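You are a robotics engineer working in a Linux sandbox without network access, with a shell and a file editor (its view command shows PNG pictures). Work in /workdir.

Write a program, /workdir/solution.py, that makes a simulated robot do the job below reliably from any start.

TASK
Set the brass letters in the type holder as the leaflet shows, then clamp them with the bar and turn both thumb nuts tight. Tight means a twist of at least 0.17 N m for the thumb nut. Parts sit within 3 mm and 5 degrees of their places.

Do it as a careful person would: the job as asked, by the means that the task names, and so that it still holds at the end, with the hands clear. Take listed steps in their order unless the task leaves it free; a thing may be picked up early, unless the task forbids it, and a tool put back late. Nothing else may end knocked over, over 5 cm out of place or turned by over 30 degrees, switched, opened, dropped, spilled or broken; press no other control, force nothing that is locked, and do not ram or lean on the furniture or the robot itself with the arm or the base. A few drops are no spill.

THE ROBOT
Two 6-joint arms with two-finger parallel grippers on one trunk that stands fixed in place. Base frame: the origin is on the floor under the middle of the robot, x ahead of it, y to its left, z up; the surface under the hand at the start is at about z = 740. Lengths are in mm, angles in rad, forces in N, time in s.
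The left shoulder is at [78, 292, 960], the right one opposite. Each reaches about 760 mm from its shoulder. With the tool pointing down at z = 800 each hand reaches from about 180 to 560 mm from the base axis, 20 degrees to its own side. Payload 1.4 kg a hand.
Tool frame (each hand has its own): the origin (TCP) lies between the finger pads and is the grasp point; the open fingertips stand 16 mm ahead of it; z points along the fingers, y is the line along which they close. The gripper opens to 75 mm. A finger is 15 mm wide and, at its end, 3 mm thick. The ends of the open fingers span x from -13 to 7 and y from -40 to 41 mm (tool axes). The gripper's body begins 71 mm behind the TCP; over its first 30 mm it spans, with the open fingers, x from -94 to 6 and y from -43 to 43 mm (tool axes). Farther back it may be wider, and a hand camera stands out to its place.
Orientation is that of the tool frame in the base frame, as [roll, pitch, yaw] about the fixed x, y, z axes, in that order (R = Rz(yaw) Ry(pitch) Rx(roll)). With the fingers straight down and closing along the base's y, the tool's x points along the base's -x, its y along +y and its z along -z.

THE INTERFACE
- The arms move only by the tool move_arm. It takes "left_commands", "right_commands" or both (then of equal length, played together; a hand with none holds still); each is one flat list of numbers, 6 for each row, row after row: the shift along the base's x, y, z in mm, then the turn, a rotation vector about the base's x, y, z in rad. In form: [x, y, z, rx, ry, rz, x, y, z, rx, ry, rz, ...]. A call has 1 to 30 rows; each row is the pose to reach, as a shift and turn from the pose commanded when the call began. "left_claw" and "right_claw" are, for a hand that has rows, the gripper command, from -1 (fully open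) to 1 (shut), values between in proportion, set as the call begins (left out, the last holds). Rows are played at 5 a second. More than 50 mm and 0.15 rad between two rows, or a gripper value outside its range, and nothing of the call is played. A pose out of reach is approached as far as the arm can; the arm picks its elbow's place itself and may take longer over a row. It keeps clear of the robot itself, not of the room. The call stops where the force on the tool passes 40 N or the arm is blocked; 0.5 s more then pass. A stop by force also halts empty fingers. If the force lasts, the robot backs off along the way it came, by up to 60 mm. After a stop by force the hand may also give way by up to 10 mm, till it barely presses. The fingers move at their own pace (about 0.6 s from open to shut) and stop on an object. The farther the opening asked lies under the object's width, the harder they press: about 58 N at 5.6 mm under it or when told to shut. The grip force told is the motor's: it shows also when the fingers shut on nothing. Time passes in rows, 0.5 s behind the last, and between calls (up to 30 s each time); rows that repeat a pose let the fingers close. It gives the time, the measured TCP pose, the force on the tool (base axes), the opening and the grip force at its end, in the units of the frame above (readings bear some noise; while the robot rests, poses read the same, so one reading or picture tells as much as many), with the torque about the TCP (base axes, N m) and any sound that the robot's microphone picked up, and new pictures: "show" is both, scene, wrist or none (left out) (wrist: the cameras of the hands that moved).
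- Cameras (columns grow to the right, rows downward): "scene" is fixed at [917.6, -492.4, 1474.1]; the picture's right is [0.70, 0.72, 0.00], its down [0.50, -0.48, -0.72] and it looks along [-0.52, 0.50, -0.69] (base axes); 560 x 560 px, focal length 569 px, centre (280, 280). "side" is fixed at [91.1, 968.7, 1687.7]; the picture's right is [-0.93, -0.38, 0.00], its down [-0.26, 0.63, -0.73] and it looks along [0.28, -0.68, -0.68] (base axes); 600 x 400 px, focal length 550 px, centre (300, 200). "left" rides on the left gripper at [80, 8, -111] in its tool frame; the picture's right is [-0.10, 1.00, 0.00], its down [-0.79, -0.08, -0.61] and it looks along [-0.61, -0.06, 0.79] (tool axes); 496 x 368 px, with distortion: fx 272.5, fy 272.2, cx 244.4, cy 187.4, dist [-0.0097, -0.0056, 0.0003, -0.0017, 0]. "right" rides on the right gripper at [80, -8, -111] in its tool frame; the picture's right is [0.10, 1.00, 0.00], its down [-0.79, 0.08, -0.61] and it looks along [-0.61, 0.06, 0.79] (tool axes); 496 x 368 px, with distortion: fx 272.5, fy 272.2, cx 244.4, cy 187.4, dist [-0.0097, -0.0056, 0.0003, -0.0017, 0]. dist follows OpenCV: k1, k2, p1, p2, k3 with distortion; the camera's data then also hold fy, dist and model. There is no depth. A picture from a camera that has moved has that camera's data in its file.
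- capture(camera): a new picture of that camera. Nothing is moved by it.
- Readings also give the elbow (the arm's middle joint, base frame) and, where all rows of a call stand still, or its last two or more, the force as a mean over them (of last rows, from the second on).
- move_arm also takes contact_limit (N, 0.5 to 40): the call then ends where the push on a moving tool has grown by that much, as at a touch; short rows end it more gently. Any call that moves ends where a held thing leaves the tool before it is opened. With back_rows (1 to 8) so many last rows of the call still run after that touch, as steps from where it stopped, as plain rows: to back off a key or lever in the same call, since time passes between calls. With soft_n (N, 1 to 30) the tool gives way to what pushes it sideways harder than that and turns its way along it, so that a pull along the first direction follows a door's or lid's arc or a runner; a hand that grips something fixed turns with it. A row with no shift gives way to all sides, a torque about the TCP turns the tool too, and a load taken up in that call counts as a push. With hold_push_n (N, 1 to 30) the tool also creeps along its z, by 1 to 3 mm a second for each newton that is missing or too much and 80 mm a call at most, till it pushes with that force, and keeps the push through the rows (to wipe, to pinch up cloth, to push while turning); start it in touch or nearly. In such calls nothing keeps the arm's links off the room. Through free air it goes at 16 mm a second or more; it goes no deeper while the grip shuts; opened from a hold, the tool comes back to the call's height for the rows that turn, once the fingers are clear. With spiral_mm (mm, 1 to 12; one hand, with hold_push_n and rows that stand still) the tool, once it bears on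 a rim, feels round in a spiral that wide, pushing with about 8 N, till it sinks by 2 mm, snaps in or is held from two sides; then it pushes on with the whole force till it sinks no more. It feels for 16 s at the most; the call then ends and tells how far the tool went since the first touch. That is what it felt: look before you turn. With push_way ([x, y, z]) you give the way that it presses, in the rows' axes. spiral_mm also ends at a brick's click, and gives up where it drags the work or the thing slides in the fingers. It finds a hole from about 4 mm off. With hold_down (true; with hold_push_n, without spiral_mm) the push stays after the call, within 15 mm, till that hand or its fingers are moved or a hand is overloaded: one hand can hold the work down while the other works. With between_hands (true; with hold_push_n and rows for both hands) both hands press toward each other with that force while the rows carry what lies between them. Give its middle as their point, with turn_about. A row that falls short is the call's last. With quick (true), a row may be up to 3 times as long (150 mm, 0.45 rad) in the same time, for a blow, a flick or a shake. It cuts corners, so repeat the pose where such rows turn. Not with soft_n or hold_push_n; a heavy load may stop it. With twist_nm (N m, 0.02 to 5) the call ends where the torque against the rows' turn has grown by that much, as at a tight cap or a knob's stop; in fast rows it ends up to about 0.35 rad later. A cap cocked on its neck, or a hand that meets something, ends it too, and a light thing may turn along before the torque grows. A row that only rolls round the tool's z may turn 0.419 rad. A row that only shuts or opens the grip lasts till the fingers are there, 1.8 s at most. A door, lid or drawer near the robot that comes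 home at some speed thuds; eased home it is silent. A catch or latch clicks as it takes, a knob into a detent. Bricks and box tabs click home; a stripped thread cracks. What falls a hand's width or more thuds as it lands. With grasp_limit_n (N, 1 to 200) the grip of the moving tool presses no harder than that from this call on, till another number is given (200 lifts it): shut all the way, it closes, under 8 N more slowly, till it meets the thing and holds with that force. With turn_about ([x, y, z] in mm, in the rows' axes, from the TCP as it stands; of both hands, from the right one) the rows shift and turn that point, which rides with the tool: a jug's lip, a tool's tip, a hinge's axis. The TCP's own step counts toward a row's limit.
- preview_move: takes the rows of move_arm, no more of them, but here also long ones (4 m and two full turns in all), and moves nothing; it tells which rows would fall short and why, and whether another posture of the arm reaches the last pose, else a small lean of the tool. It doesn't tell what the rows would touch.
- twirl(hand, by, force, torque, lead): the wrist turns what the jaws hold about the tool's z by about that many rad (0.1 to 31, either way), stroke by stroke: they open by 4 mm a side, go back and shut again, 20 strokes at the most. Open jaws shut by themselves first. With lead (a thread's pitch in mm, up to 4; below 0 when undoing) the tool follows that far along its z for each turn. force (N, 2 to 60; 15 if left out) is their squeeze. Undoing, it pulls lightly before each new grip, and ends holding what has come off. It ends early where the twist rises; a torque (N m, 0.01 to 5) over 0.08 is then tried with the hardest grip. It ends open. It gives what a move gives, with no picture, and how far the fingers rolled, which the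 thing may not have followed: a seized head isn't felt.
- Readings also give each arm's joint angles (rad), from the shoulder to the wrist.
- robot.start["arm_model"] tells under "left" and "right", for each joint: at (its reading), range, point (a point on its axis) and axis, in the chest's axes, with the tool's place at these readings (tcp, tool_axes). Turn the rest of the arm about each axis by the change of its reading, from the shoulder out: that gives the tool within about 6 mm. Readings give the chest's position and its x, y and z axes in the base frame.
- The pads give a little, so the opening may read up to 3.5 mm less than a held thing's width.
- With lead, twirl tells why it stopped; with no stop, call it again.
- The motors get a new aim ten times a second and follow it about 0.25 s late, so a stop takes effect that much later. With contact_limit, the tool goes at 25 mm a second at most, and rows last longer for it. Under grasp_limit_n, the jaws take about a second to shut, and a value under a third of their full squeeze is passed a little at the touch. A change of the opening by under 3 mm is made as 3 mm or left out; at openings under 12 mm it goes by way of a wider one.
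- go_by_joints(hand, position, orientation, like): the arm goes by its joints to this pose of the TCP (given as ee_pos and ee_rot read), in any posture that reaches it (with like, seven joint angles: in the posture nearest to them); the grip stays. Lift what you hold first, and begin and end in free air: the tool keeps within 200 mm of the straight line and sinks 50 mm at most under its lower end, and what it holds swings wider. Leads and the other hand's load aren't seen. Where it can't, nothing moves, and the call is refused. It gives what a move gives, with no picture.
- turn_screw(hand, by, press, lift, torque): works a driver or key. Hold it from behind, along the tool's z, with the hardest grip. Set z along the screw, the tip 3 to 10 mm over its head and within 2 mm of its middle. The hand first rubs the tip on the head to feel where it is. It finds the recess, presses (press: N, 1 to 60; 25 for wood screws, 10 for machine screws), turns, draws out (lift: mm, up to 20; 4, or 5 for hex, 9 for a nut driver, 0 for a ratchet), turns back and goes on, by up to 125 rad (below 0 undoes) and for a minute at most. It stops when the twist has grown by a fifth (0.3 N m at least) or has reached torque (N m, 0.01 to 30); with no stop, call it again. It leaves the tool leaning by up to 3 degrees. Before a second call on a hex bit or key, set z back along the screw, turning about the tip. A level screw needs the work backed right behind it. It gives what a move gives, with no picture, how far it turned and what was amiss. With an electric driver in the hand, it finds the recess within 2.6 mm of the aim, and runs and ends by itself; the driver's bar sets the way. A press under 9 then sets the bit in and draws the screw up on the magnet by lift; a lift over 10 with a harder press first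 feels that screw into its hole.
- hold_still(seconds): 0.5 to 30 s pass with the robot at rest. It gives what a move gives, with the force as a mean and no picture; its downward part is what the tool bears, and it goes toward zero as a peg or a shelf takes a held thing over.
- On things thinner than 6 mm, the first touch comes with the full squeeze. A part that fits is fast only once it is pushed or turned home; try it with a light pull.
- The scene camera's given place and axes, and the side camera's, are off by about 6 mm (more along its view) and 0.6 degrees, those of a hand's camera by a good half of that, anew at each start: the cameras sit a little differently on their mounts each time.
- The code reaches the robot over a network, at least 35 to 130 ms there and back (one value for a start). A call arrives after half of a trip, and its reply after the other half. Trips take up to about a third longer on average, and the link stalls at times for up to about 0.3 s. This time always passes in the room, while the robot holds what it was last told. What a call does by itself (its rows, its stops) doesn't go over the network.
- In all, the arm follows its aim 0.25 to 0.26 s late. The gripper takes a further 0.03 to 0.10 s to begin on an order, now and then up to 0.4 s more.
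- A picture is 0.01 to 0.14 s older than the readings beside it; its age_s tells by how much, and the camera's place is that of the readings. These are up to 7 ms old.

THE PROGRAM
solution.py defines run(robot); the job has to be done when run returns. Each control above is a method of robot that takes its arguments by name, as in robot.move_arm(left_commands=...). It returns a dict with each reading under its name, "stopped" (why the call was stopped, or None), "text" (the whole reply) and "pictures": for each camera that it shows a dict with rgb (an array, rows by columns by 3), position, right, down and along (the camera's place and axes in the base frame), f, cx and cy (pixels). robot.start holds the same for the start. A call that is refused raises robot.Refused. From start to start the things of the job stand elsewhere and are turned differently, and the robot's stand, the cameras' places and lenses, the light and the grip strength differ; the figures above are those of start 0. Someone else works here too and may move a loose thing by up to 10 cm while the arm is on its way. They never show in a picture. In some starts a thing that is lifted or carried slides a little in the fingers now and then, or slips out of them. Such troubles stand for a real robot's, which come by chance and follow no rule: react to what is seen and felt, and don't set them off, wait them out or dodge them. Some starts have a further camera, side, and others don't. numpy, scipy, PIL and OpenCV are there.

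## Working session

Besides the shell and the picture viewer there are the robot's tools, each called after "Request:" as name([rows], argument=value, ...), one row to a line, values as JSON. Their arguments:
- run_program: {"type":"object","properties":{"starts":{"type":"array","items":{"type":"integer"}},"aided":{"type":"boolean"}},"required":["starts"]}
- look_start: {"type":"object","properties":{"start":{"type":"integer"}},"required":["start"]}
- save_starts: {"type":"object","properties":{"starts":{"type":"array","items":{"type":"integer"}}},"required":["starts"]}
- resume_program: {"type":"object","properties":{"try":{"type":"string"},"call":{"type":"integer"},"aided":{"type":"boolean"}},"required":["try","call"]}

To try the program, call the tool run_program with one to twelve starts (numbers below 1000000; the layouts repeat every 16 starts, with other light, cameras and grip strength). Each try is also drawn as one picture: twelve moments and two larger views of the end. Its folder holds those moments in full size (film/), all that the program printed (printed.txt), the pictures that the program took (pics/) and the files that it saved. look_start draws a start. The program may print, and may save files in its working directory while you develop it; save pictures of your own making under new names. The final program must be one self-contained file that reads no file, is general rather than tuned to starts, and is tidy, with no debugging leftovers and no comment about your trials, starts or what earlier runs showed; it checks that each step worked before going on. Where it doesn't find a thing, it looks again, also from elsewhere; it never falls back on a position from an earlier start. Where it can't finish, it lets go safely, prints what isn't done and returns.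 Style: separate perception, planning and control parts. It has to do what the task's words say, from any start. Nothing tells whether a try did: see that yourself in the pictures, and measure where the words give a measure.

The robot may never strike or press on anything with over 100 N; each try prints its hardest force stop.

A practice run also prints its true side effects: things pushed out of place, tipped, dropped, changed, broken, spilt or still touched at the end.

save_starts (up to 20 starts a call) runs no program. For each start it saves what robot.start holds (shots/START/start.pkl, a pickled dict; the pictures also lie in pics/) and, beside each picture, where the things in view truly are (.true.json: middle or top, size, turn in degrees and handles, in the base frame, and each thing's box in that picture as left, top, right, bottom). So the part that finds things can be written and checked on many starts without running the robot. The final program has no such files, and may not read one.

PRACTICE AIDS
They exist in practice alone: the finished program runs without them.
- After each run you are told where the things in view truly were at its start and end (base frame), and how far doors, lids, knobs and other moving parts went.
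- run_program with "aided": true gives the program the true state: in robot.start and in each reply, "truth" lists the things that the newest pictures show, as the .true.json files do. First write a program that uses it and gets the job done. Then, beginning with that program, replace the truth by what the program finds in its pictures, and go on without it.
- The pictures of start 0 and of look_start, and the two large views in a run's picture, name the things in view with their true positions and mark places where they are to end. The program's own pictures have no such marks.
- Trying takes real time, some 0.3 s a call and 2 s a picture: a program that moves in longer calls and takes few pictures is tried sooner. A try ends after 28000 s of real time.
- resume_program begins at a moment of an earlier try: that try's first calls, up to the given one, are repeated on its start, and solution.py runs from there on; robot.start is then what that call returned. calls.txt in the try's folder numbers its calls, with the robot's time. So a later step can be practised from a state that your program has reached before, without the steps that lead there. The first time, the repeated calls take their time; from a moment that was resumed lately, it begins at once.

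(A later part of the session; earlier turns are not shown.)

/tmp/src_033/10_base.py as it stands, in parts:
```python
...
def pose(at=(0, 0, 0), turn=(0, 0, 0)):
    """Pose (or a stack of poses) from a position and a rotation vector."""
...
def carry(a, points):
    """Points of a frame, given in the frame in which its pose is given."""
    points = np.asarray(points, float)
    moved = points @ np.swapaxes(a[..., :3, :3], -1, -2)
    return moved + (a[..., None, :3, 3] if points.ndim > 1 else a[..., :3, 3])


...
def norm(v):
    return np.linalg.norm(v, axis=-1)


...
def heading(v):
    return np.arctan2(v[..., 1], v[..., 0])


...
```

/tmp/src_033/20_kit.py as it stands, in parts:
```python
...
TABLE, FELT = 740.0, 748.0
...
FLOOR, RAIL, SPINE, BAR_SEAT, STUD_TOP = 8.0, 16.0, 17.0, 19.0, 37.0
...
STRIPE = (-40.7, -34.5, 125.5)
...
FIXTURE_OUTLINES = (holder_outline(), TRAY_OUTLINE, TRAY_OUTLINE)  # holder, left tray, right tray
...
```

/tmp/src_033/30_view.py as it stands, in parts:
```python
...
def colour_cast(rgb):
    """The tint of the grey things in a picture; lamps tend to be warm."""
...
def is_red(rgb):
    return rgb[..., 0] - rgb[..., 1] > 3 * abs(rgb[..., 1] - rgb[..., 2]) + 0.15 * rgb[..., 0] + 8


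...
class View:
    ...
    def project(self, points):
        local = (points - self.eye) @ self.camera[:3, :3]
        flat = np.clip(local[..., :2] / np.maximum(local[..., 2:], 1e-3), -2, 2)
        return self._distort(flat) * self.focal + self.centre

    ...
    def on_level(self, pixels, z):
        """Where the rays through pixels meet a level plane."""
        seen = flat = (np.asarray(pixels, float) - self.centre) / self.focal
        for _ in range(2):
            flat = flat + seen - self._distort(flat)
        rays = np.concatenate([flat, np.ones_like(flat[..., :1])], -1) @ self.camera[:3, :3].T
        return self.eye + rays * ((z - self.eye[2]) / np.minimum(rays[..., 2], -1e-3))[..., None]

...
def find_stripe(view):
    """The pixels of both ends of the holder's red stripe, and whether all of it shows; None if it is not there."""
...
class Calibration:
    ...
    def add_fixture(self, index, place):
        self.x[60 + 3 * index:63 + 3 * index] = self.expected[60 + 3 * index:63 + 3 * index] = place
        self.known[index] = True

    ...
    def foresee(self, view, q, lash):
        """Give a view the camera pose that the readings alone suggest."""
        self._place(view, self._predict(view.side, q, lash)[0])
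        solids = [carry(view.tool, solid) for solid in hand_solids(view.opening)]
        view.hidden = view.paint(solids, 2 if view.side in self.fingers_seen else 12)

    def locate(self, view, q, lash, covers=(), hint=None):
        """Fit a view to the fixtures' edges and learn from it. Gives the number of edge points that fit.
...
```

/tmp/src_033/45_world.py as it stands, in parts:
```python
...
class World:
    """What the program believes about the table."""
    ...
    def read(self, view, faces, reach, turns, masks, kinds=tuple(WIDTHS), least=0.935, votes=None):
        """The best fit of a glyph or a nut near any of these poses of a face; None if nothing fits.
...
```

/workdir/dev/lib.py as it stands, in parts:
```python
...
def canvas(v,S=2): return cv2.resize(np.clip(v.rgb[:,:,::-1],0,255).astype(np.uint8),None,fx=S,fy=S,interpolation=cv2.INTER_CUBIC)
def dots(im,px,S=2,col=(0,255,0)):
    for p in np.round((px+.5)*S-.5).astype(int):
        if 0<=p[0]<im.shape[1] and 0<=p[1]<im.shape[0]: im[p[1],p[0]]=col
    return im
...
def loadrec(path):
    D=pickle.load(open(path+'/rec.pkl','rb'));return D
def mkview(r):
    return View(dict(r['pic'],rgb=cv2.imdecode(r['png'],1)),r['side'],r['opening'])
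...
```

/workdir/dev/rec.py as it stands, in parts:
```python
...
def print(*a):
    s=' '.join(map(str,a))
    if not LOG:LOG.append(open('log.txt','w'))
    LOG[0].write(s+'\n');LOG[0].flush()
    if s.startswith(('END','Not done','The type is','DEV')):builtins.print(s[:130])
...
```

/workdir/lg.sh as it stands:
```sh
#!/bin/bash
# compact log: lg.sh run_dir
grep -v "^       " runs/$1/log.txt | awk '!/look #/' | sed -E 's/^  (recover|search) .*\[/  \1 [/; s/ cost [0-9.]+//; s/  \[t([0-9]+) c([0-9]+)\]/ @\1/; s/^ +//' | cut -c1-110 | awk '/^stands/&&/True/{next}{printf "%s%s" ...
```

```bash
cd /workdir && sed -n 110,378p src/30_view.py; cat vw.py; python vw.py 034_start30 0,1,2,3,4,5,6,7,8,9,10,11 4 0.7
```

```text
    def trace(self, outline, reach, hidden=None):
        """Search across each point of an outline for its edge: which were found, where, and the normals."""
        pixels, slope = self.project(outline.points), self.slope(outline.points)
        along = (slope @ outline.along[..., None])[..., 0]
        normal = unit(along[:, ::-1] * (1, -1))
        normal *= np.sign(np.einsum("ni,nij,nj->n", normal, slope, outline.outward))[:, None]
        steps = np.arange(-np.ceil(reach) - 2, np.ceil(reach) + 2.1, 0.5)
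        spots = pixels[:, None] + steps[:, None] * normal[:, None]
        colours, kind = self.sample(self.rgb, spots), outline.kind[:, None]
        change = (colours[:, 2:] - colours[:, :-2])[:, 3:-3]
        rise = np.where(kind < BRASS, np.einsum("nsc,nc->ns", change, EDGE_COLOURS[outline.kind % BRASS]), norm(change))
        inner, outer = colours[:, :-8], colours[:, 8:]
        fits = np.select([kind == BLUE, kind == RED, kind == BRASS],
                         [is_blue(inner) & ~is_blue(outer), is_red(colours[:, 1:-7]),
                          brassiness(inner) > brassiness(outer) + 0.3], True)
        fits = fits[:, 1:-1] & (rise[:, 1:-1] >= np.maximum(np.maximum(rise[:, 2:], rise[:, :-2]), 3))
        rows = np.arange(len(rise))
        best = np.argmax(rise[:, 1:-1] * fits * (1 - 0.3 * (steps[5:-5] / reach) ** 2), 1)
        before, peak, after = (rise[rows, best + k] for k in range(3))
        offset = steps[5:-5][best] + 0.25 * (before - after) / np.minimum(before - 2 * peak + after, -1e-6)
        good = fits[rows, best]
        found = pixels + (good * offset)[:, None] * normal
        return good & self.shows(pixels, hidden) & self.shows(found, hidden), found, normal

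    def misfit(self, points, found, normal):
        """Distances (pixels) of points from their edges, and how these change with the points."""
        return ((self.project(points) - found) * normal).sum(-1), (normal[:, None] @ self.slope(points))[:, 0]


def trust(residual, scale):
    """Weights that shut out what fits badly."""
    return 1 / (1 + (residual / scale) ** 2) ** 2


def find_patch(views, is_colour, half, z, cell, near=None, yaws=range(-24, 25, 2)):
    """Best place for a coloured rectangle on a level plane: x, y, yaw, and the share of it seen."""
    xs, ys = np.arange(60, 860, cell), np.arange(-800, 800, cell)
    points = grid(xs, ys, [z]).reshape(len(xs), len(ys), 3)
    votes, count = np.zeros((2, len(xs), len(ys)), np.float32)
    for view in views:
        pixels = view.project(points)
        seen = view.shows(pixels)
        votes += seen * (1.4 * is_colour(view.sample(view.rgb, pixels)) - 0.4)
        count += seen
    votes /= np.maximum(count, 1)
    if near is not None:
        votes[~near(points)] = 0
    span = np.arange(-(int(norm(half) / cell) + 6), int(norm(half) / cell) + 7) * cell
    best = (0, 0, 0, -1)
    for yaw in np.multiply(yaws, DEG):
        local = abs(grid(span, span, [0]) @ spin(Z, yaw)[:3, :3])[:, :2].reshape(len(span), len(span), 2)
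        inside, band = (local < half).all(-1), (local < np.add(half, 4 * cell)).all(-1)
        kernel = (inside / inside.sum() - 0.5 * (band & ~inside) / max(inside.sum(), (band & ~inside).sum()))
        score = cv2.filter2D(votes, -1, kernel.astype(np.float32), borderType=cv2.BORDER_CONSTANT)
        i, j = np.unravel_index(np.argmax(score), score.shape)
        best = max(best, (xs[i], ys[j], yaw, score[i, j]), key=lambda entry: entry[3])
    return np.array(best[:3]), best[3]


def find_stripe(view):
    """The pixels of both ends of the holder's red stripe, and whether all of it shows; None if it is not there."""
    place, share = find_patch([view], is_red, np.array([3.1, STRIPE[2]]), TABLE + RAIL, 2.0)
    if share < 0.4:
        return None
    frame = pose((*place[:2], TABLE + RAIL), place[2] * Z)
    pixels = np.argwhere(is_red(view.rgb) & (view.hidden == 0))[:, ::-1]
    local = carry(inv(frame), view.on_level(pixels, TABLE + RAIL))
    local = local[(abs(local[:, 0]) < 9) & (abs(local[:, 1]) < STRIPE[2] + 60)]
    line, (low, high) = np.polyfit(local[:, 1], local[:, 0], 1), np.percentile(local[:, 1], [0.3, 99.7])
    along = lambda ys: view.project(carry(frame, np.c_[np.polyval(line, ys), ys, 0 * ys]))
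    whole = view.shows(along(np.linspace(low - 8, high + 8, 60))).all() and 0.8 < (high - low) / STRIPE[2] / 2 < 1.2
    return along(np.array([low, high])), whole


class Calibration:
    """Least-squares estimate of the arms' errors, the cameras' mounts and the fixtures' places.

    Each arm has joint offsets, joint flex under load, backlash, a step of its base and a step of
    its camera. Each fixture (holder, left tray, right tray) has x, y and yaw.
    """

    SPREAD = np.r_[np.full(6, 2.5 * DEG), np.array([0.01, 0.1, 0.2, 0.5, 0.5, 0.5]) * DEG, np.full(6, 0.04 * DEG),
                   10, 10, 10, DEG, DEG, DEG, 4, 4, 4, np.full(3, 0.4 * DEG)]
    USUAL = np.r_[np.zeros(6), 0, 0.03, 0.02, 0.3, 0.3, 0, -0.13, -0.04, 0, -0.03, -0.07, -0.04, np.zeros(12)] * DEG
    PART = {"left": slice(0, 30), "right": slice(30, 60)}
    EDGE_NOISE = 0.8  # pixels; neighbouring edge points err together, so more than one point's noise

    def __init__(self, chains, mounts):
        self.chains, self.mounts = chains, mounts
        self.expected = np.r_[self.USUAL, self.USUAL, np.zeros(9)]
        self.x = self.expected.copy()
        self.prior = np.diag(np.r_[self.SPREAD, self.SPREAD, np.tile([60, 60, 0.2], 3)] ** -2.0)
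        self.cov = inv(self.prior)
        self.known, self.fingers_seen = [False] * 3, set()
        self.records = {side: [] for side in SIDES}

    def fixture(self, index, x=None):
        px, py, yaw = (self.x[60:] if x is None else x)[3 * index:3 * index + 3]
        return pose((px, py, TABLE), yaw * Z)

    def add_fixture(self, index, place):
        self.x[60 + 3 * index:63 + 3 * index] = self.expected[60 + 3 * index:63 + 3 * index] = place
        self.known[index] = True

    def anchor(self):
        """From now on the holder stays where it is thought to be, and all else is told relative to it."""
        self.prior[60:63, 60:63] += np.diag([1e4, 1e4, 1e8])
        self.expected[60:63] = self.x[60:63]
        self.solve()

    def mount(self, side):
        return nudge(self.mounts[side], self.x[self.PART[side]][24:])

    def _stand(self, side):
        base = pose(self.chains[side].base)
        return nudge(base, self.x[self.PART[side]][18:24]) @ inv(base)

    def _error(self, side, q, lash):
        x, torque = self.x[self.PART[side]], self.chains[side].mechanics(q)[2]
        return x[:6] + x[6:12] * torque + x[12:18] * lash, torque

    def tool(self, side, q, lash=0.0):
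        """The true tool pose at these joint readings."""
        return self._stand(side) @ self.chains[side].tool(q + self._error(side, q, lash)[0])

    def joints(self, side, tool):
        """The joint readings at which the tool truly has this pose (NaN if out of reach)."""
        q = self.chains[side].joints(inv(self._stand(side)) @ tool)
        rough = np.nan_to_num(q) - self.x[self.PART[side]][:6]
        return q - self._error(side, rough, 0.0)[0]

    def _predict(self, side, q, lash):
        """Camera poses, their derivatives by the arm's unknowns, and the scatter of single poses."""
        error, torque = self._error(side, q, lash)
        tool, jacobian, _ = self.chains[side].mechanics(q + error)
        tool = self._stand(side) @ tool
        camera = tool @ self.mount(side)

        def relay(origin):
            turning = np.broadcast_to(np.eye(6)[3:], q.shape[:-1] + (3, 6))
            return np.concatenate([lever(camera[..., :3, 3] - origin), turning], -2)

        joints = relay(tool[..., :3, 3]) @ jacobian
        mount = np.zeros_like(joints)
        mount[..., :3, :3] = mount[..., 3:, 3:] = tool[..., :3, :3]
        basis = np.concatenate([joints, joints * torque[..., None, :], joints * lash[..., None, :],
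                                relay(self.chains[side].base), mount], -1)
        scatter = joints @ np.swapaxes(joints, -1, -2) * (0.08 * DEG) ** 2
        return camera, basis, scatter + np.diag(np.repeat([0.3, 0.04 * DEG], 3) ** 2)

    def _place(self, view, camera):
        view.camera, view.tool = camera, camera @ inv(self.mount(view.side))

    def foresee(self, view, q, lash):
        """Give a view the camera pose that the readings alone suggest."""
        self._place(view, self._predict(view.side, q, lash)[0])
        solids = [carry(view.tool, solid) for solid in hand_solids(view.opening)]
        view.hidden = view.paint(solids, 2 if view.side in self.fingers_seen else 12)

    def locate(self, view, q, lash, covers=(), hint=None):
        """Fit a view to the fixtures' edges and learn from it. Gives the number of edge points that fit.

        covers are solids that may hide edges; hint pairs points of the holder with their rough pixels.
        """
        self.foresee(view, q, lash)
        start, basis, scatter = self._predict(view.side, q, lash)
        link = np.zeros((15, 69))
        link[:6, self.PART[view.side]], link[6:, 60:] = basis, np.eye(9)
        cov = link @ self.cov @ link.T
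        cov[:6, :6] += scatter
        prior, z = inv(cov), np.zeros(15)
        hidden = view.hidden | view.paint(covers, 3) | cv2.dilate((view.brass > 0.9).astype(np.uint8), None)

        def equations(index, local, found, normal):
            place = self.fixture(index, self.x[60:] + z[6:])
            points = carry(place, local)
            residual, slope = view.misfit(points, found, normal)
            rows = np.zeros((len(points), 15))
            rows[:, :6] = -np.einsum("ni,nij->nj", slope, lever(points - view.eye))
            moves = lever(points - place[:3, 3])[..., [0, 1, 5]]
            rows[:, 6 + 3 * index:9 + 3 * index] = np.einsum("ni,nij->nj", slope, moves)
            return residual, rows

        def improve(matches, scale, noise):
            for _ in range(3):
                residual, rows = map(np.concatenate, zip(*(equations(*match) for match in matches)))
                weight = trust(residual, scale) / noise ** 2
                info, pull = rows.T @ (rows * weight[:, None]), rows.T @ (weight * residual)
                step = -np.linalg.solve(info + prior, pull + prior @ z)
                z[:] += step
                self._place(view, nudge(start, z[:6]))
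            return residual, info, pull + info @ step

        if hint is not None:
            improve([(0, *hint, np.tile(axis, (len(hint[0]), 1))) for axis in np.eye(2)], 500.0, 3.0)
        reaches = (12, 7, 4, 2.5) if hint is not None or len(self.records[view.side]) < 12 else (6, 3, 2)
        for reach in reaches:
            matches, expected = [], 0
            for index in np.flatnonzero(self.known):
                local = FIXTURE_OUTLINES[index]
                outline = local.at(self.fixture(index, self.x[60:] + z[6:]))
                sight = unit(view.eye - outline.points)
                facing = (sight * outline.outward).sum(1)
                clear = np.select([outline.kind == DARK, outline.kind == LIGHT], [facing < -0.03, facing > 0.2], True)
                keep = clear & (sight[:, 2] > 0.3) & ((outline.kind >= BLUE) | (reach < 7))
                good, found, normal = view.trace(outline[keep], reach, hidden)
                matches.append((index, local.points[keep][good], found[good], normal[good]))
                expected += view.shows(view.project(outline.points[keep]), hidden).sum()
            if sum(len(match[1]) for match in matches) < 15:
                self._place(view, start)
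                return 0
            residual, info, pull = improve(matches, max(0.7, reach / 2.5), max(self.EDGE_NOISE, reach / 3))
        fitting = int((abs(residual) < 1).sum())
        if fitting < 0.58 * expected or z @ prior @ z > 150:
            self._place(view, start)
            return 0
        values, vectors = np.linalg.eigh(info)
        strong = values > 1e-4
        root = (vectors * np.sqrt(values * strong)).T
        target = -(vectors.T @ pull) * strong / np.sqrt(np.maximum(values, 1e-4))
        soften = inv(np.linalg.cholesky(np.eye(15) + root[:, :6] @ scatter @ root[:, :6].T))
        self.records[view.side].append((q, lash, view.camera, self.x[60:] + z[6:], soften @ root, soften @ target))
        self.solve()
        self._place(view, view.camera)
        return fitting

    def fit_fingers(self, view):
        """Learn from the fingertips in a view how the camera sits on the hand."""
        local, part = finger_outline(view.opening), self.PART[view.side]
        index = np.arange(part.start + 24, part.stop)
        prior, step, nothing = inv(self.cov[np.ix_(index, index)]), np.zeros(6), 0 * view.hidden
        for reach in (14, 8, 4, 2, 2):
            view.camera = nudge(self.mounts[view.side], self.x[index] + step)
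            good, found, normal = view.trace(local, reach, nothing)
            residual, slope = view.misfit(local.points[good], found[good], normal[good])
            rows = -np.einsum("ni,nij->nj", slope, lever(local.points[good] - view.eye))
            weight = trust(residual, reach) / self.EDGE_NOISE ** 2
            info = rows.T @ (rows * weight[:, None])
            step = step - np.linalg.solve(info + prior, rows.T @ (weight * residual) + prior @ step)
        if (abs(residual) < 1).sum() < 0.7 * len(local.points):
            return False
        total = self.prior @ self.expected
        total[index] += (info + prior) @ step + info @ self.x[index]
        self.prior[np.ix_(index, index)] += info
        self.expected = np.linalg.solve(self.prior, total)
        self.fingers_seen.add(view.side)
        self.solve()
        return True

    def solve(self):
        for _ in range(2):
            info, pull = self.prior.copy(), self.prior @ (self.x - self.expected)
            for side, records in self.records.items():
                if not records:
                    continue
                q, lash, camera, fixtures, root, target = map(np.array, zip(*records))
                predicted, basis, _ = self._predict(side, q, lash)
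                away = np.concatenate([gap(predicted, camera), self.x[60:] - fixtures], 1)
                residual = (root @ away[..., None])[..., 0] - target
                rows = np.zeros((len(q), 15, 69))
                rows[..., self.PART[side]], rows[..., 60:] = root[..., :6] @ basis, root[..., 6:]
                weight = np.ones(len(q)) if len(q) < 4 else 1 / (1 + (residual ** 2).sum(1) / 30)
                rows, residual = rows * weight[:, None, None] ** 0.5, residual * weight[:, None] ** 0.5
                rows = rows.reshape(-1, 69)
                info, pull = info + rows.T @ rows, pull + rows.T @ residual.ravel()
            self.cov = inv(info)
            self.x = self.x - self.cov @ pull


exec(open('dev/lib.py').read())
# vw.py run n[,n..] [cols] [scale] : pictures with known things drawn
run=sys.argv[1];ns=list(map(int,sys.argv[2].split(',')));cols=int(sys.argv[3]) if len(sys.argv)>3 else 3;S=float(sys.argv[4]) if len(sys.argv)>4 else 1
R,w=replay('runs/'+run);ims=[]
for n in ns:
    r=R[n];v=recview(w,r);raw=cv2.imdecode(r['png'],1)[:,:,::-1];im=np.ascontiguousarray(cv2.resize(raw,None,fx=2,fy=2,interpolation=cv2.INTER_CUBIC))
    for t in w.things:
        if t.kind!='bar':dots(im,v.project(carry(t.pose,SHAPES[t.kind].points[::2])),2,(0,255,0) if t.read else (0,0,255))
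    if r['held']:dots(im,v.project(carry(v.tool@r['held'][1],SHAPES[r['held'][0]].points[::2])),2,(255,255,0))
    im=im[130:690,200:800] if S>=1 else im
    im=cv2.resize(np.ascontiguousarray(im),None,fx=S*.78,fy=S*.78,interpolation=cv2.INTER_AREA);cv2.putText(im,'#%d %s n%d'%(n,r['side'][0],r['n']),(2,14),0,.5,(0,255,0));ims.append(im)
while len(ims)%cols:ims.append(0*ims[0])
cv2.imwrite('/tmp/a.png',np.vstack([np.hstack(ims[i:i+cols]) for i in range(0,len(ims),cols)]))
```

View /tmp/a.png

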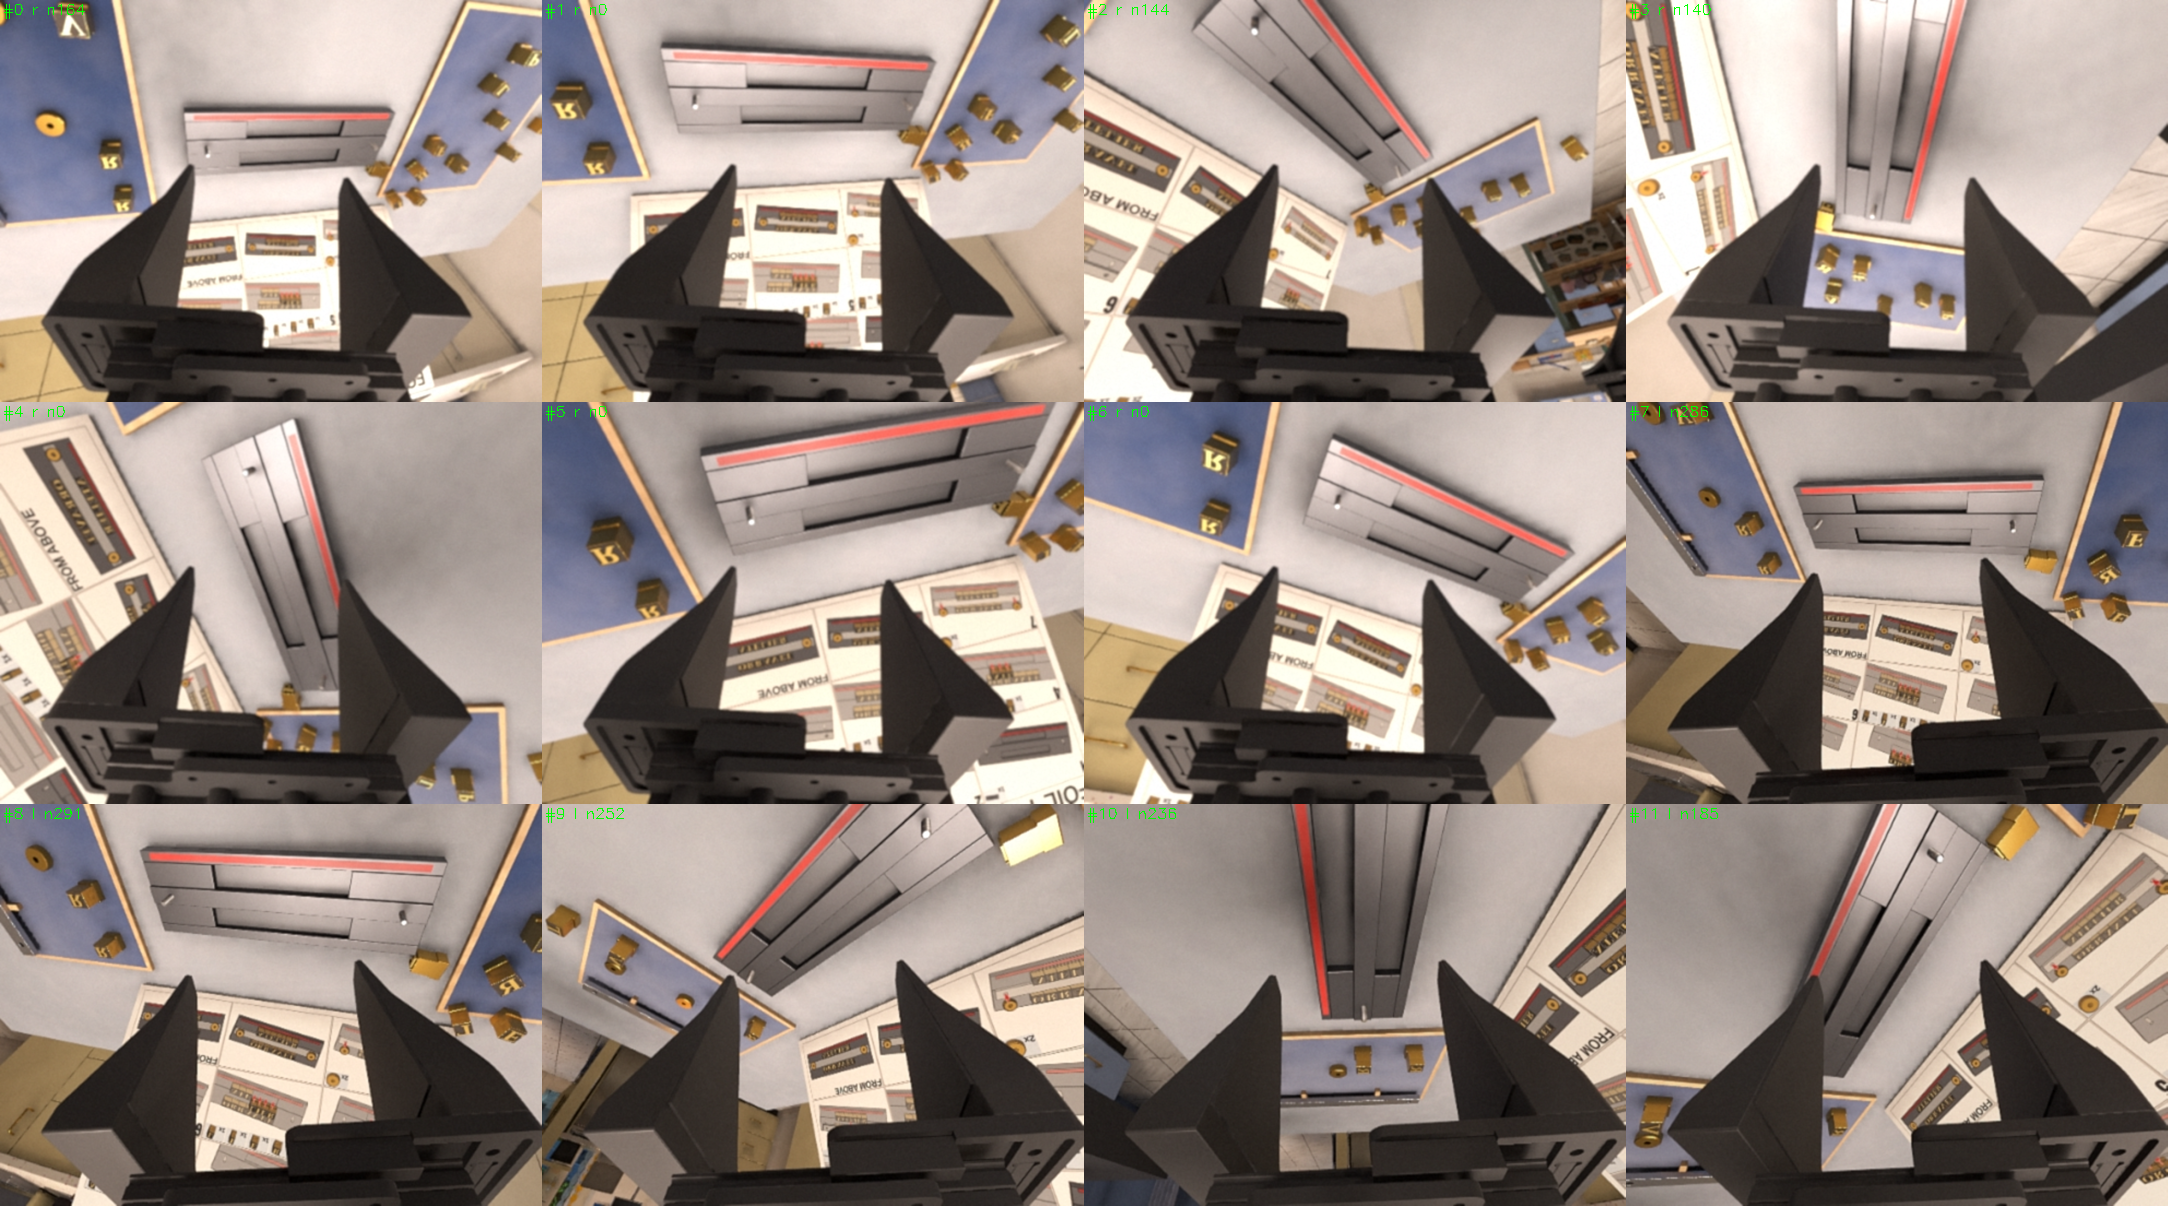

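```bash
cd /workdir && cat > u3.py <<'P'
from dev.lib import *
# replay the calibration of the first 14 views of runs
def calib(run,draw=False):
    D=loadrec('runs/'+run);w=World(D['start']);cal=w.calibration;out=[];ims=[];started=set();V={'left':[],'right':[]}
    middle=(STRIPE[0]+STRIPE[1])/2
    for i,r in enumerate(D['rec'][:18]):
        s=r['side']
        if len(V[s])>=7:continue
        v=mkview(r)
        if s not in started:
            cal.foresee(v,r['q'],r['lash']);st=find_stripe(v)
            if st is None or not st[1]:out.append('-');continue
            ends=v.on_level(st[0],TABLE+RAIL);yaw=heading(ends[1]-ends[0])-np.pi/2;place=carry(pose(ends.mean(0),yaw*Z),(-middle,0,-RAIL))
            if not any(cal.records.values()):cal.add_fixture(0,[*place[:2],yaw])
            n=cal.locate(v,r['q'],r['lash'],hint=(np.array([[middle,-STRIPE[2],RAIL],[middle,STRIPE[2],RAIL]]),st[0]))
            out.append('L%.0f:%d'%(norm(ends[1]-ends[0]),n))
            if n>150:started.add(s);V[s].append(v)
        else:
            n=cal.locate(v,r['q'],r['lash']);out.append(str(n));V[s].append(v)
        if draw and i<4:
            im=canvas(v,3);im[cv2.resize(is_red(v.rgb).astype(np.uint8),None,fx=3,fy=3,interpolation=0)>0]//=2;dots(im,v.project(carry(w.holder,FIXTURE_OUTLINES[0].points)),3);ims.append(im[:600,300:1200])
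    if draw:cv2.imwrite('/tmp/a.png',np.vstack([np.hstack(ims[:2]),np.hstack(ims[2:4])]))
    return ' '.join(out)+' %s'%cal.x[60:63]
if len(sys.argv)>1 and sys.argv[1]=='all':
    for p in sorted(glob.glob('runs/02[89]_*')+glob.glob('runs/03[3-9]_*')):print(p[5:],calib(p[5:]))
elif __name__=='__main__':
    print(calib(sys.argv[1],True))
P
python u3.py 034_start30; python - <<'P'
from dev.lib import *
D=loadrec('runs/034_start30');r=D['rec'][0];v=mkview(r);raw=cv2.imdecode(r['png'],1)
print(colour_cast(raw.astype(np.float32)))
for x in (180,230,280,330,350):print(x,raw[103:111,x].tolist())
P
```

```text
L246:164 0 144 140 0 0 0 L254:286 292 252 236 186 236 251 [467.02 -19.21  -0.04]
[1.06 0.99 0.95]
180 [[180, 156, 151], [249, 209, 201], [255, 202, 192], [250, 176, 163], [247, 162, 149], [248, 163, 150], [251, 179, 167], [244, 193, 185]]
230 [[190, 156, 153], [243, 185, 179], [252, 172, 161], [251, 153, 140], [250, 148, 134], [250, 152, 138], [250, 168, 156], [242, 185, 175]]
280 [[183, 146, 141], [230, 161, 153], [248, 146, 135], [248, 128, 115], [247, 125, 112], [244, 140, 130], [223, 151, 143], [189, 149, 143]]
330 [[171, 114, 110], [223, 129, 122], [244, 120, 110], [250, 112, 100], [249, 114, 102], [239, 127, 116], [200, 126, 117], [168, 129, 122]]
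350 [[177, 113, 107], [229, 128, 118], [247, 119, 106], [250, 112, 98], [248, 115, 102], [229, 120, 110], [187, 117, 109], [161, 123, 118]]
```

View /tmp/a.png

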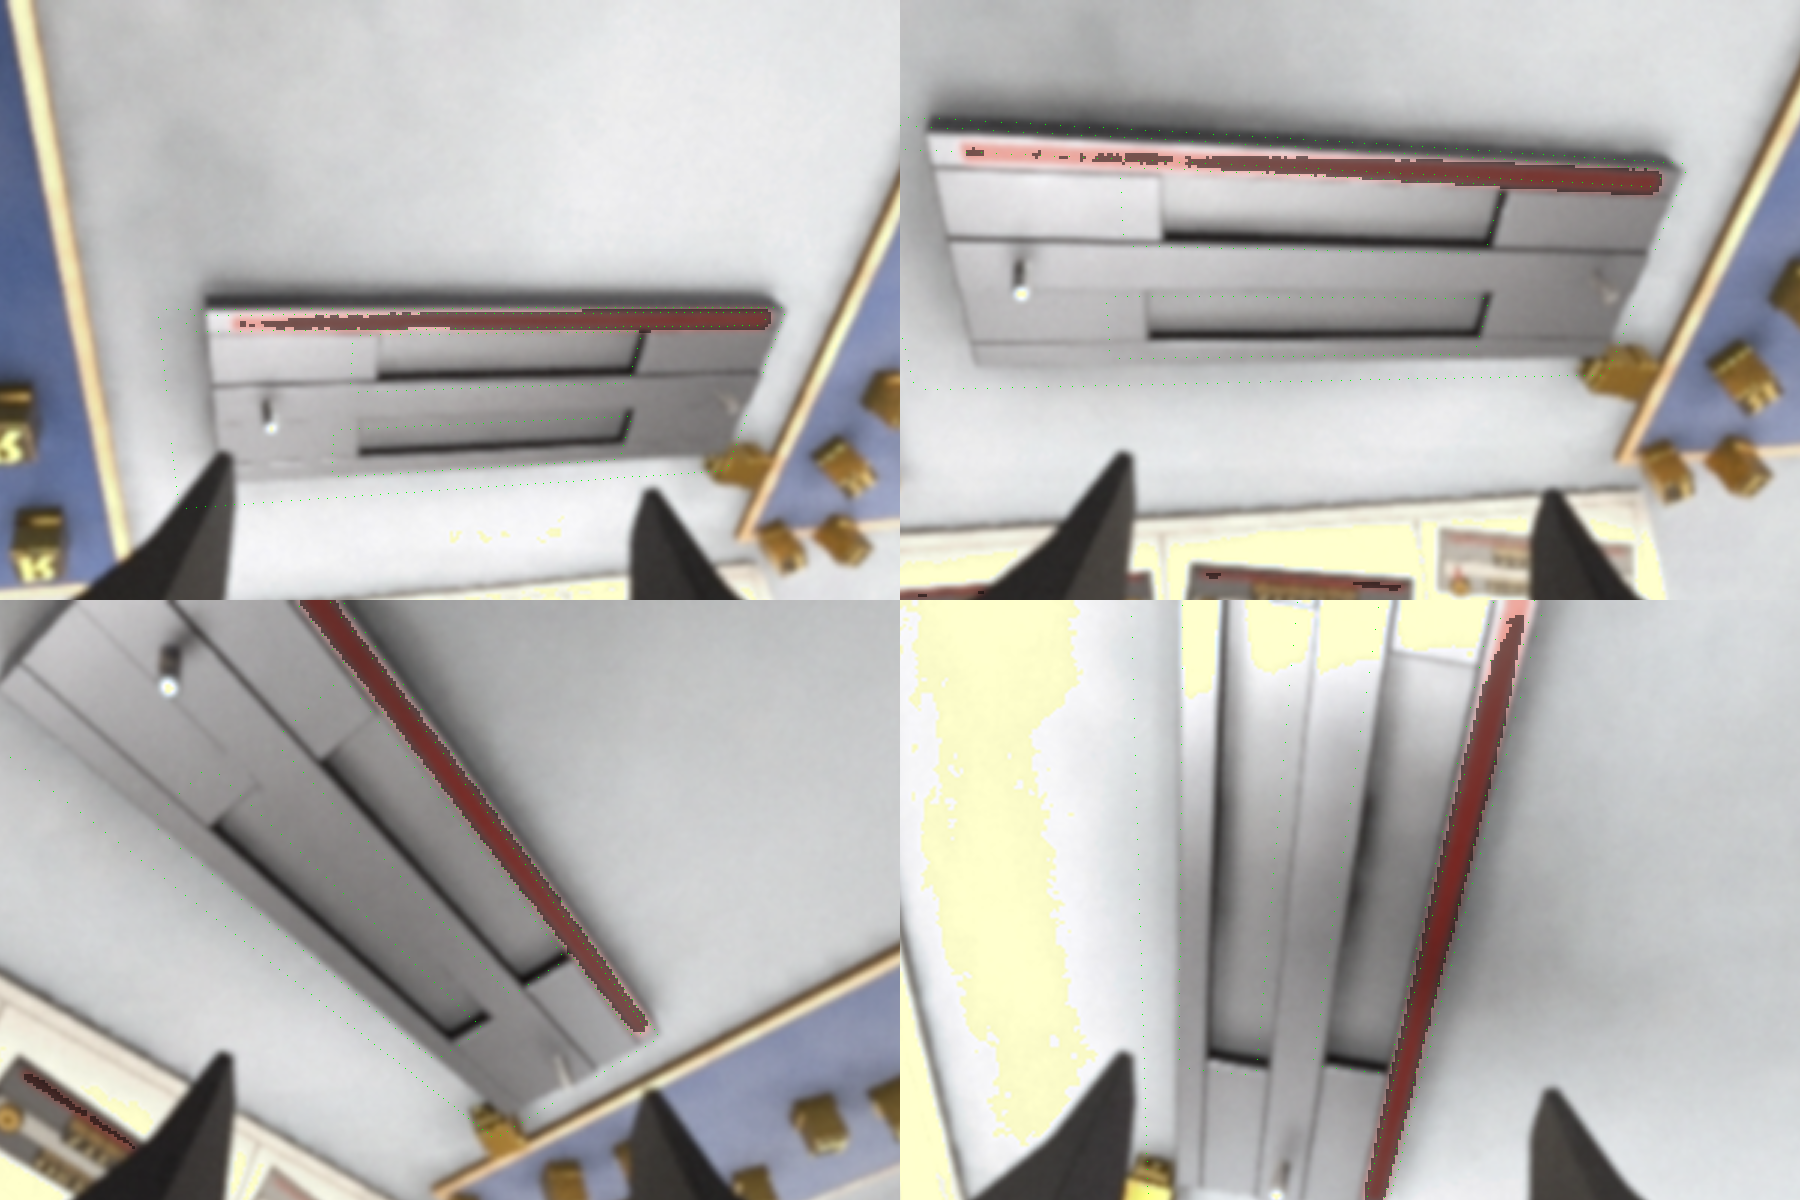

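```bash
cd /workdir && cat dev/ed.py && python u3.py all > /tmp/before.txt; PYTHONPATH=. python - <<'P'
from dev.ed import *
import inspect
P
python - <<'P'
p='/workdir/src/30_view.py';s=open(p).read()
s=s.replace("> 3 * abs(rgb[..., 1] - rgb[..., 2]) + 0.15 * rgb[..., 0] + 8","> 2 * abs(rgb[..., 1] - rgb[..., 2]) + 0.08 * rgb[..., 0] + 12")
open(p,'w').write(s)
P
python u3.py all > /tmp/after.txt; paste -d'\n' /tmp/before.txt /tmp/after.txt | cut -c1-130 | grep -A1 "start30\|start24\|start16\|start22"; python - <<'P'
import re
for f in('before','after'):
    L=[l.split('[')[0].split()[1:] for l in open('/tmp/%s.txt'%f)]
    n=[[int(x.split(':')[-1]) if x!='-' else -1 for x in l] for l in L]
    print(f,sum(x==0 for l in n for x in l),sum(x==-1 for l in n for x in l),sum(map(sum,n))/len(n),sorted(int(x.split(':')[1]) for l in L for x in l if ':' in x)[:12])
P
```

```text
def sub(p,a,b,n=1):
    p='/workdir/'+p;s=open(p).read()
    if s.count(a)<1 or (n and s.count(a)!=n):print('FAILED sub',p,repr(a[:70]),s.count(a));return
    open(p,'w').write(s.replace(a,b))
def between(p,a,b,new):
    p='/workdir/'+p;s=open(p).read()
    try:i=s.index(a);j=s.index(b,i+1) if b else len(s)
    except ValueError:print('FAILED between',p,a,b);return
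    open(p,'w').write(s[:i]+new+s[j:])
029_start16 L248:261 301 193 173 219 198 271 L249:301 301 221 204 216 261 253 [482.39  -1.91   0.01]
029_start16 L250:261 301 204 173 219 198 272 L249:301 301 221 204 216 260 253 [482.22  -1.96   0.01]
029_start17 - L245:296 288 206 177 217 263 217 L245:300 301 224 196 214 257 264 [387.1  -56.23  -0.01]
--
029_start22 - L251:281 301 252 192 216 258 278 L245:301 301 264 213 210 231 264 [530.41  -7.69  -0.01]
029_start22 - L252:281 301 252 192 216 258 278 L245:301 301 264 212 210 231 264 [530.44  -7.79  -0.01]
029_start23 L248:285 293 192 169 189 249 253 L246:301 301 226 211 201 251 267 [439.63  -8.74  -0.  ]
--
029_start24 - - - - - - L247:242 280 235 197 171 194 254 L264:271 280 275 229 208 [ 529.82 -152.57    0.  ]
029_start24 - - - - - - L247:242 280 235 197 192 194 255 L265:271 280 275 229 208 [ 529.71 -152.68    0.  ]
033_start16 L248:261 301 192 172 219 195 275 L248:301 301 222 210 214 254 259 [482.2   -2.24   0.01]
033_start16 L250:261 300 202 174 219 195 275 L248:301 301 222 210 214 254 258 [482.12  -2.26   0.01]
033_start19 L260:274 297 214 181 213 252 209 L243:290 296 236 208 197 244 221 [377.45 -13.17  -0.03]
--
033_start24 - L250:269 281 222 199 207 197 247 L268:270 282 274 233 199 206 283 [ 529.64 -153.34    0.  ]
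033_start24 - L250:268 281 222 199 211 197 246 L270:270 282 274 233 199 206 283 [ 529.61 -153.36    0.  ]
034_start26 L251:284 288 197 167 216 199 185 L244:298 301 236 205 205 244 275 [ 429.21 -114.56   -0.03]
--
034_start30 L246:164 0 144 140 0 0 0 L254:286 292 252 236 186 236 251 [467.02 -19.21  -0.04]
034_start30 L251:251 285 252 190 198 273 242 L255:286 290 250 236 190 236 251 [482.95  -6.23  -0.  ]
034_start31 L251:301 301 233 199 201 207 206 L261:300 301 221 197 209 277 262 [431.36 -99.64   0.02]
before 4 15 3325.21875 [164, 242, 246, 257, 260, 261, 261, 261, 263, 263, 265, 267]
after 0 15 3373.375 [242, 246, 251, 257, 260, 261, 261, 261, 263, 265, 267, 268]
```

```bash
cd /workdir && ./lg.sh 034_start31 | grep -n "" | sed -n '/ATE\|seat T/,$p' | cut -c1-420 | head -30; grep -n "seat T" runs/034_start31/log.txt; tail -1 runs/034_start31/log.txt | cut -c1-600
```

```text
34:pick T!(374,-315,763) right w18 last @981; seat T @992
35:inspect T?(311,48,750 t90) @1020; inspect T?(310,50,750 t90) @1032; inspect T?(311,48,750 t90) @1041; pick E(310,49,749 t90) left w18  @1048; put [312.5  17.1 742.3] tilt 15 @1065
36:pick E!(315,14,755) right w18 last @1080; seat E @1105
37:pick L?(570,168,748 t90) left w18  @1126; put [390.  206.1 756.5] tilt 90 @1151
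38:inspect L?(396,219,757 t90) @1164; pick L?(210,169,750 t96) left w17  @1175; put [366.2 149.4 759.8] tilt 96 @1199
39:inspect T?(356,140,758 t96) @1211; inspect T?(356,140,758 t96) @1215; inspect T?(357,141,758 t96) @1226; pick T?(356,140,758 t96) left w19 last @1236; put [355. 140. 748.] tilt 0 @1249
40:inspect R(495,-543,755) @1265; inspect E!(355,142,763) @1280; inspect I(296,-58,747 t90) @1292; inspect I(397,220,758 t97) @1304; search [t1314 c735]
41:search [t1318 c738]
42:search [t1321 c741]
43:search [t1324 c744]
44:search [t1334 c749]
45:search [t1338 c752]
46:search [t1350 c757]
47:search [t1354 c760]
48:search [t1357 c763]
49:search [t1370 c768]
50:search [t1381 c773]
51:search [t1391 c778]
52:search [t1394 c781]
53:search [t1399 c784]
54:search [t1411 c789]
55:search [t1415 c792]
56:search [t1418 c795]
57:search [t1422 c798]
58:search [t1432 c803]
59:search [t1435 c806]
60:search [t1444 c811]
61:search [t1455 c816]
62:search [t1458 c819]
63:search [t1462 c822]
191:  seat T  [t992 c562]
END t1672 call 931 mishaps 6 rows ['ORRAVEL', 'ATE'] F!(429,128,763) P!(297,189,763) bar(410,-465,760) nut(437,-363,753) nut!(528,-409,753) R!(497,-543,755) I(296,-58,747 t90) I(395,222,755 t90) E!(355,142,763)
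```

```bash
cd /workdir && grep -n "inspect\|look #\|^  p" runs/034_start31/log.txt | awk -F'[][]' '1' | sed -n '/t1126/,/t1324/p' | cut -c1-120 | head -50; sed -n 1,140p src/35_fit.py
```

```text
222:     look #115 r t1126 n195 jump [-0.4  0.6  0. ]
224:  pick L?(570,168,748 t90) left w18 cost 2.9   [t1126 c636]
225:     look #116 l t1144 n35 jump [ 0.4 -0.5  0.3]
226:  put [390.  206.1 756.5] tilt 90  [t1151 c647]
227:     look #117 l t1156 n58 jump [-0.4 -1.1  0.1] held UNSEEN
228:     look #118 l t1164 n64 jump [0.1 0.1 0.3]
229:  inspect L?(396,219,757 t90)  [t1164 c658]
230:     look #119 l t1175 n151 jump [-0.4 -1.3  0.5]
231:  pick L?(210,169,750 t96) left w17 cost 3.0   [t1175 c662]
232:     look #120 l t1192 n85 jump [ 0.6  0.3 -0.4]
233:  put [366.2 149.4 759.8] tilt 96  [t1199 c671]
234:     look #121 l t1202 n129 jump [ 0.9 -0.  -0.1] held UNSEEN
235:     look #122 l t1211 n129 jump [-0.   0.3  0.2]
236:  inspect T?(356,140,758 t96)  [t1211 c682]
237:     look #123 l t1215 n86 jump [-0.3  0.6  0.2]
238:  inspect T?(356,140,758 t96)  [t1215 c685]
239:     look #124 l t1226 n199 jump [-0.1 -0.1  0.3]
240:  inspect T?(357,141,758 t96)  [t1226 c689]
241:     look #125 l t1236 n92 jump [-0.2  0.6 -0. ]
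242:  pick T?(356,140,758 t96) left w19 cost 1.9 last  [t1236 c693]
243:     look #126 l t1242 n0 jump [-0.  0.  0.]
244:  put [355. 140. 748.] tilt 0  [t1249 c702]
245:     look #127 l t1257 n123 jump [0.6 0.3 0.2] held UNSEEN
246:     look #128 l t1265 n121 jump [-0.9 -1.1 -0. ]
247:  inspect R(495,-543,755)  [t1265 c714]
248:     look #129 r t1280 n44 jump [-1.3 -0.6 -0.2]
249:  inspect E!(355,142,763)  [t1280 c720]
250:     look #130 l t1292 n134 jump [ 0.4 -0.4  0.3]
251:  inspect I(296,-58,747 t90)  [t1292 c725]
252:     look #131 r t1304 n133 jump [ 0.9 -0.1  0.5]
253:  inspect I(397,220,758 t97)  [t1304 c730]
254:     look #132 l t1314 n58 jump [-0.1  0.1  0.1]
256:     look #133 l t1318 n168 jump [-0.1  0.1 -0.1]
258:     look #134 l t1321 n141 jump [-0.4  0.2 -0.2]
260:     look #135 l t1324 n164 jump [0.2 0.1 0.1]
# ======================================================================================
# Perception: reading and fitting single parts
# ======================================================================================


def pieces_of(kind, place):
    return [carry(place, piece) for piece in SHAPES[kind].pieces]


@lru_cache(maxsize=4000)
def draw_face(kind, slant, blur):
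    """The top and the walls of a face's relief as seen aslant, and the grid on which they are given."""
    slant, top = np.array(slant), ink(kind)
    level, relief = (NUT_HEIGHT, 0.0) if kind == "nut" else (TYPE_HEIGHT, TYPE_HEIGHT - BODY_HEIGHT)
    walls = np.max([np.roll(top, np.round(slant * relief * k / 3 / GRAIN).astype(int), (0, 1)) for k in range(4)], 0)
    span = np.arange(-12, 13) * GRAIN / blur
    offsets = grid(span, span)
    kernel = np.exp(-0.5 * ((offsets @ inv(np.eye(2) + np.outer(slant, slant))) * offsets).sum(1))
    drawn = cv2.filter2D(np.dstack([top, walls - top]), -1, (kernel / kernel.sum()).reshape(len(span), -1))
    half = (7.5, 7.5) if kind == "nut" else (BODY_DEPTH / 2 - 1.4, WIDTHS[kind] / 2 - 1.4)
    xs, ys = (3 * (np.arange(-int(h / CELL), int(h / CELL) + 1) + round(s * relief / CELL)) for h, s in zip(half, slant))
    drawn = drawn[np.ix_((xs + SHEET).clip(0, 2 * SHEET), (ys + SHEET).clip(0, 2 * SHEET))]
    return drawn[..., 0], drawn[..., 1], grid(xs * GRAIN, ys * GRAIN, [level]).astype(np.float32)


def face_sight(view, place):
    """How a view sees the face of a part: the cosine, the slant, and the blur in mm."""
    sight = carry(inv(place), view.eye) - 25 * Z
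    slant = np.round(10 * sight[:2] / max(sight[2], 0.25 * norm(sight))) / 10
    return unit(sight)[2], tuple(slant), round(0.95 * norm(sight) / view.focal[0], 1)


def evidence(kind, likeness):
    """How strongly a likeness speaks for a kind; a narrow glyph explains less than a wide one."""
    return -np.log(1.03 - max(likeness, 0) ** 2) * WIDTHS.get(kind, 18.0) ** 0.5


def read_face(view, place, reach, kinds, turns, hidden=None):
    """Search the plane of a face for glyphs. Gives for each kind its likeness and pose, the best first."""
    span = np.arange(-int((reach + 14) / CELL), int((reach + 14) / CELL) + 1) * CELL
    plane = grid(span, span, [NUT_HEIGHT if "nut" in kinds else TYPE_HEIGHT])
    best = {kind: (kind, -1.0, place) for kind in kinds}
    for frame in place @ spin(Z, np.asarray(turns, float)):
        pixels = view.project(carry(frame, plane))
        patch = view.sample(view.shine, pixels).reshape(len(span), -1)
        unseen = cv2.blur((~view.shows(pixels, hidden)).reshape(patch.shape).astype(np.float32), (19, 19)) > 0.15
        for kind in kinds:
            top, walls, points = draw_face(kind, *face_sight(view, frame)[1:])
            score = cv2.matchTemplate(patch, top + 0.5 * walls, cv2.TM_CCOEFF_NORMED)
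            i, j = np.array(top.shape) // 2
            xs, ys = span[i:-i] - points[:, 0].mean(), span[j:-j] - points[:, 1].mean()
            score[unseen[i:-i, j:-j] | (np.hypot(xs[:, None], ys) > reach)] = -1
            row, column = np.unravel_index(np.argmax(score), score.shape)
            if score[row, column] > best[kind][1]:
                best[kind] = kind, float(score[row, column]), frame @ pose((xs[row], ys[column], 0))
    return sorted(best.values(), key=lambda entry: -evidence(*entry[:2]))


def face_equations(view, kind, place, hidden):
    """The likeness of a face, and points on it with their misfits, slopes and weights; None if it is not seen."""
    cosine, slant, blur = face_sight(view, place)
    if cosine < 0.25:
        return None
    top, walls, local = draw_face(kind, slant, blur)
    blur /= cosine ** 0.5
    inset = np.c_[local[:, :2] - local[0, :2], local[-1, :2] - local[:, :2]]
    rim = np.exp(-0.5 * ((inset + 0.5) / (blur + 0.2)) ** 2)  # stray light from the face's four edges
    points = carry(place, local)
    pixels = view.project(points)
    seen = view.shows(pixels, hidden)
    if seen.mean() < 0.65:
        return None
    top, walls, local, rim, points, pixels = (a[seen] for a in (top.ravel(), walls.ravel(), local, rim, points, pixels))
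    values = view.sample(view.shine, pixels).astype(float)
    gains = np.linalg.lstsq(np.c_[top, walls, top ** 0, rim], values, rcond=1e-3)[0]
    shade = top + walls * np.clip(gains[1] / max(gains[0], 1), 0, 0.9)
    lit = np.c_[shade, top ** 0, shade[:, None] * local[:, :2]]
    model = lit @ np.linalg.lstsq(lit, values, rcond=1e-3)[0] if kind == "nut" else shade  # a nut's sheen is uneven
    likeness = float(np.corrcoef(model + 1e-4 * shade, values + 1e-4 * shade)[0, 1] * np.sign(gains[0]) ** (kind == "nut"))
    gradient = np.stack([view.sample(view.shine, pixels + d) - view.sample(view.shine, pixels - d)
                         for d in np.eye(2) / 2], -1)
    centre = carry(place, SHAPES[kind].middle)
    rows = np.einsum("ni,nij->nj", (gradient[:, None] @ view.slope(points))[:, 0], lever(points - centre))
    basis = np.linalg.qr(np.c_[lit, rim])[0]
    rest, rows = values - basis @ (basis.T @ values), rows - basis @ (basis.T @ rows)
    noise = rest.std() + 1e-3
    return likeness, rest, rows, trust(rest, 4 * noise) * (0.25 / blur / noise) ** 2


def passage(origins, ways, low, high):
    """Where lines enter and leave a box; they miss it if they would leave before they enter."""
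    ends = np.sort((np.array([low, high])[:, None] - origins) / (ways + 1e-9), 0)
    return ends[0].max(-1), ends[1].min(-1)


def silhouette(view, kind, place):
    """The edges along which a part stands out from its background."""
    shape = SHAPES[kind]
    sight = unit(carry(inv(place), view.eye) - shape.points)
    first, second = (sight * shape.first).sum(1), (sight * shape.second).sum(1)
    keep = first * second < 0
    if kind in WIDTHS:  # a block's face is dark, and brass behind brass shows no edge
        keep &= (shape.points[:, 2] < BODY_HEIGHT - 0.01) | (sight[:, 2] < 0)
    outward = unit(shape.first * abs(second)[:, None] + shape.second * abs(first)[:, None])
    if kind in WIDTHS:
        for low, high in shape.boxes:
            keep &= np.greater(*passage(shape.points + 0.5 * outward, sight, low, high))
    return Outline(shape.points - 0.4 * outward, shape.along, outward, np.full(len(keep), BRASS))[keep].at(place)


@dataclass
class Fit:
    """A part's pose in a view, with how well its face and its outline agree there (NaN: not seen)."""

    kind: str
    pose: np.ndarray
    face: float
    outline: float


FREE = np.diag([6, 6, 6, 0.2, 0.2, 0.2])
LEVEL = np.diag([6, 6, 0, 0, 0, 0.2])


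def fit_part(view, kind, place, spread, masks=(None, None), reaches=(4, 3, 2, 2, 2), face=True):
    """Refine a part's pose from its face and its outline.

    The columns of spread are the steps, about the part's middle, by which the pose may be off.
    The masks hold the pixels that cannot show the face, and those that cannot show the outline.
    """
    middle = pose(SHAPES[kind].middle)
    start, z = place @ middle, np.zeros(spread.shape[1])
    axis = np.r_[0, 0, 0, place[:3, 2]] * (kind == "nut")  # a nut's turn about its own axis does not show
    spread = spread - np.outer(axis, axis @ spread)
    for reach in reaches:
        outline = silhouette(view, kind, place)
        expected = view.shows(view.project(outline.points), masks[1]).sum()
        good, found, normal = view.trace(outline, reach, masks[1])
        misfit, slope = view.misfit(outline.points[good], found[good], normal[good])
        rows = np.einsum("ni,nij->nj", slope, lever(outline.points[good] - carry(place, SHAPES[kind].middle)))
```

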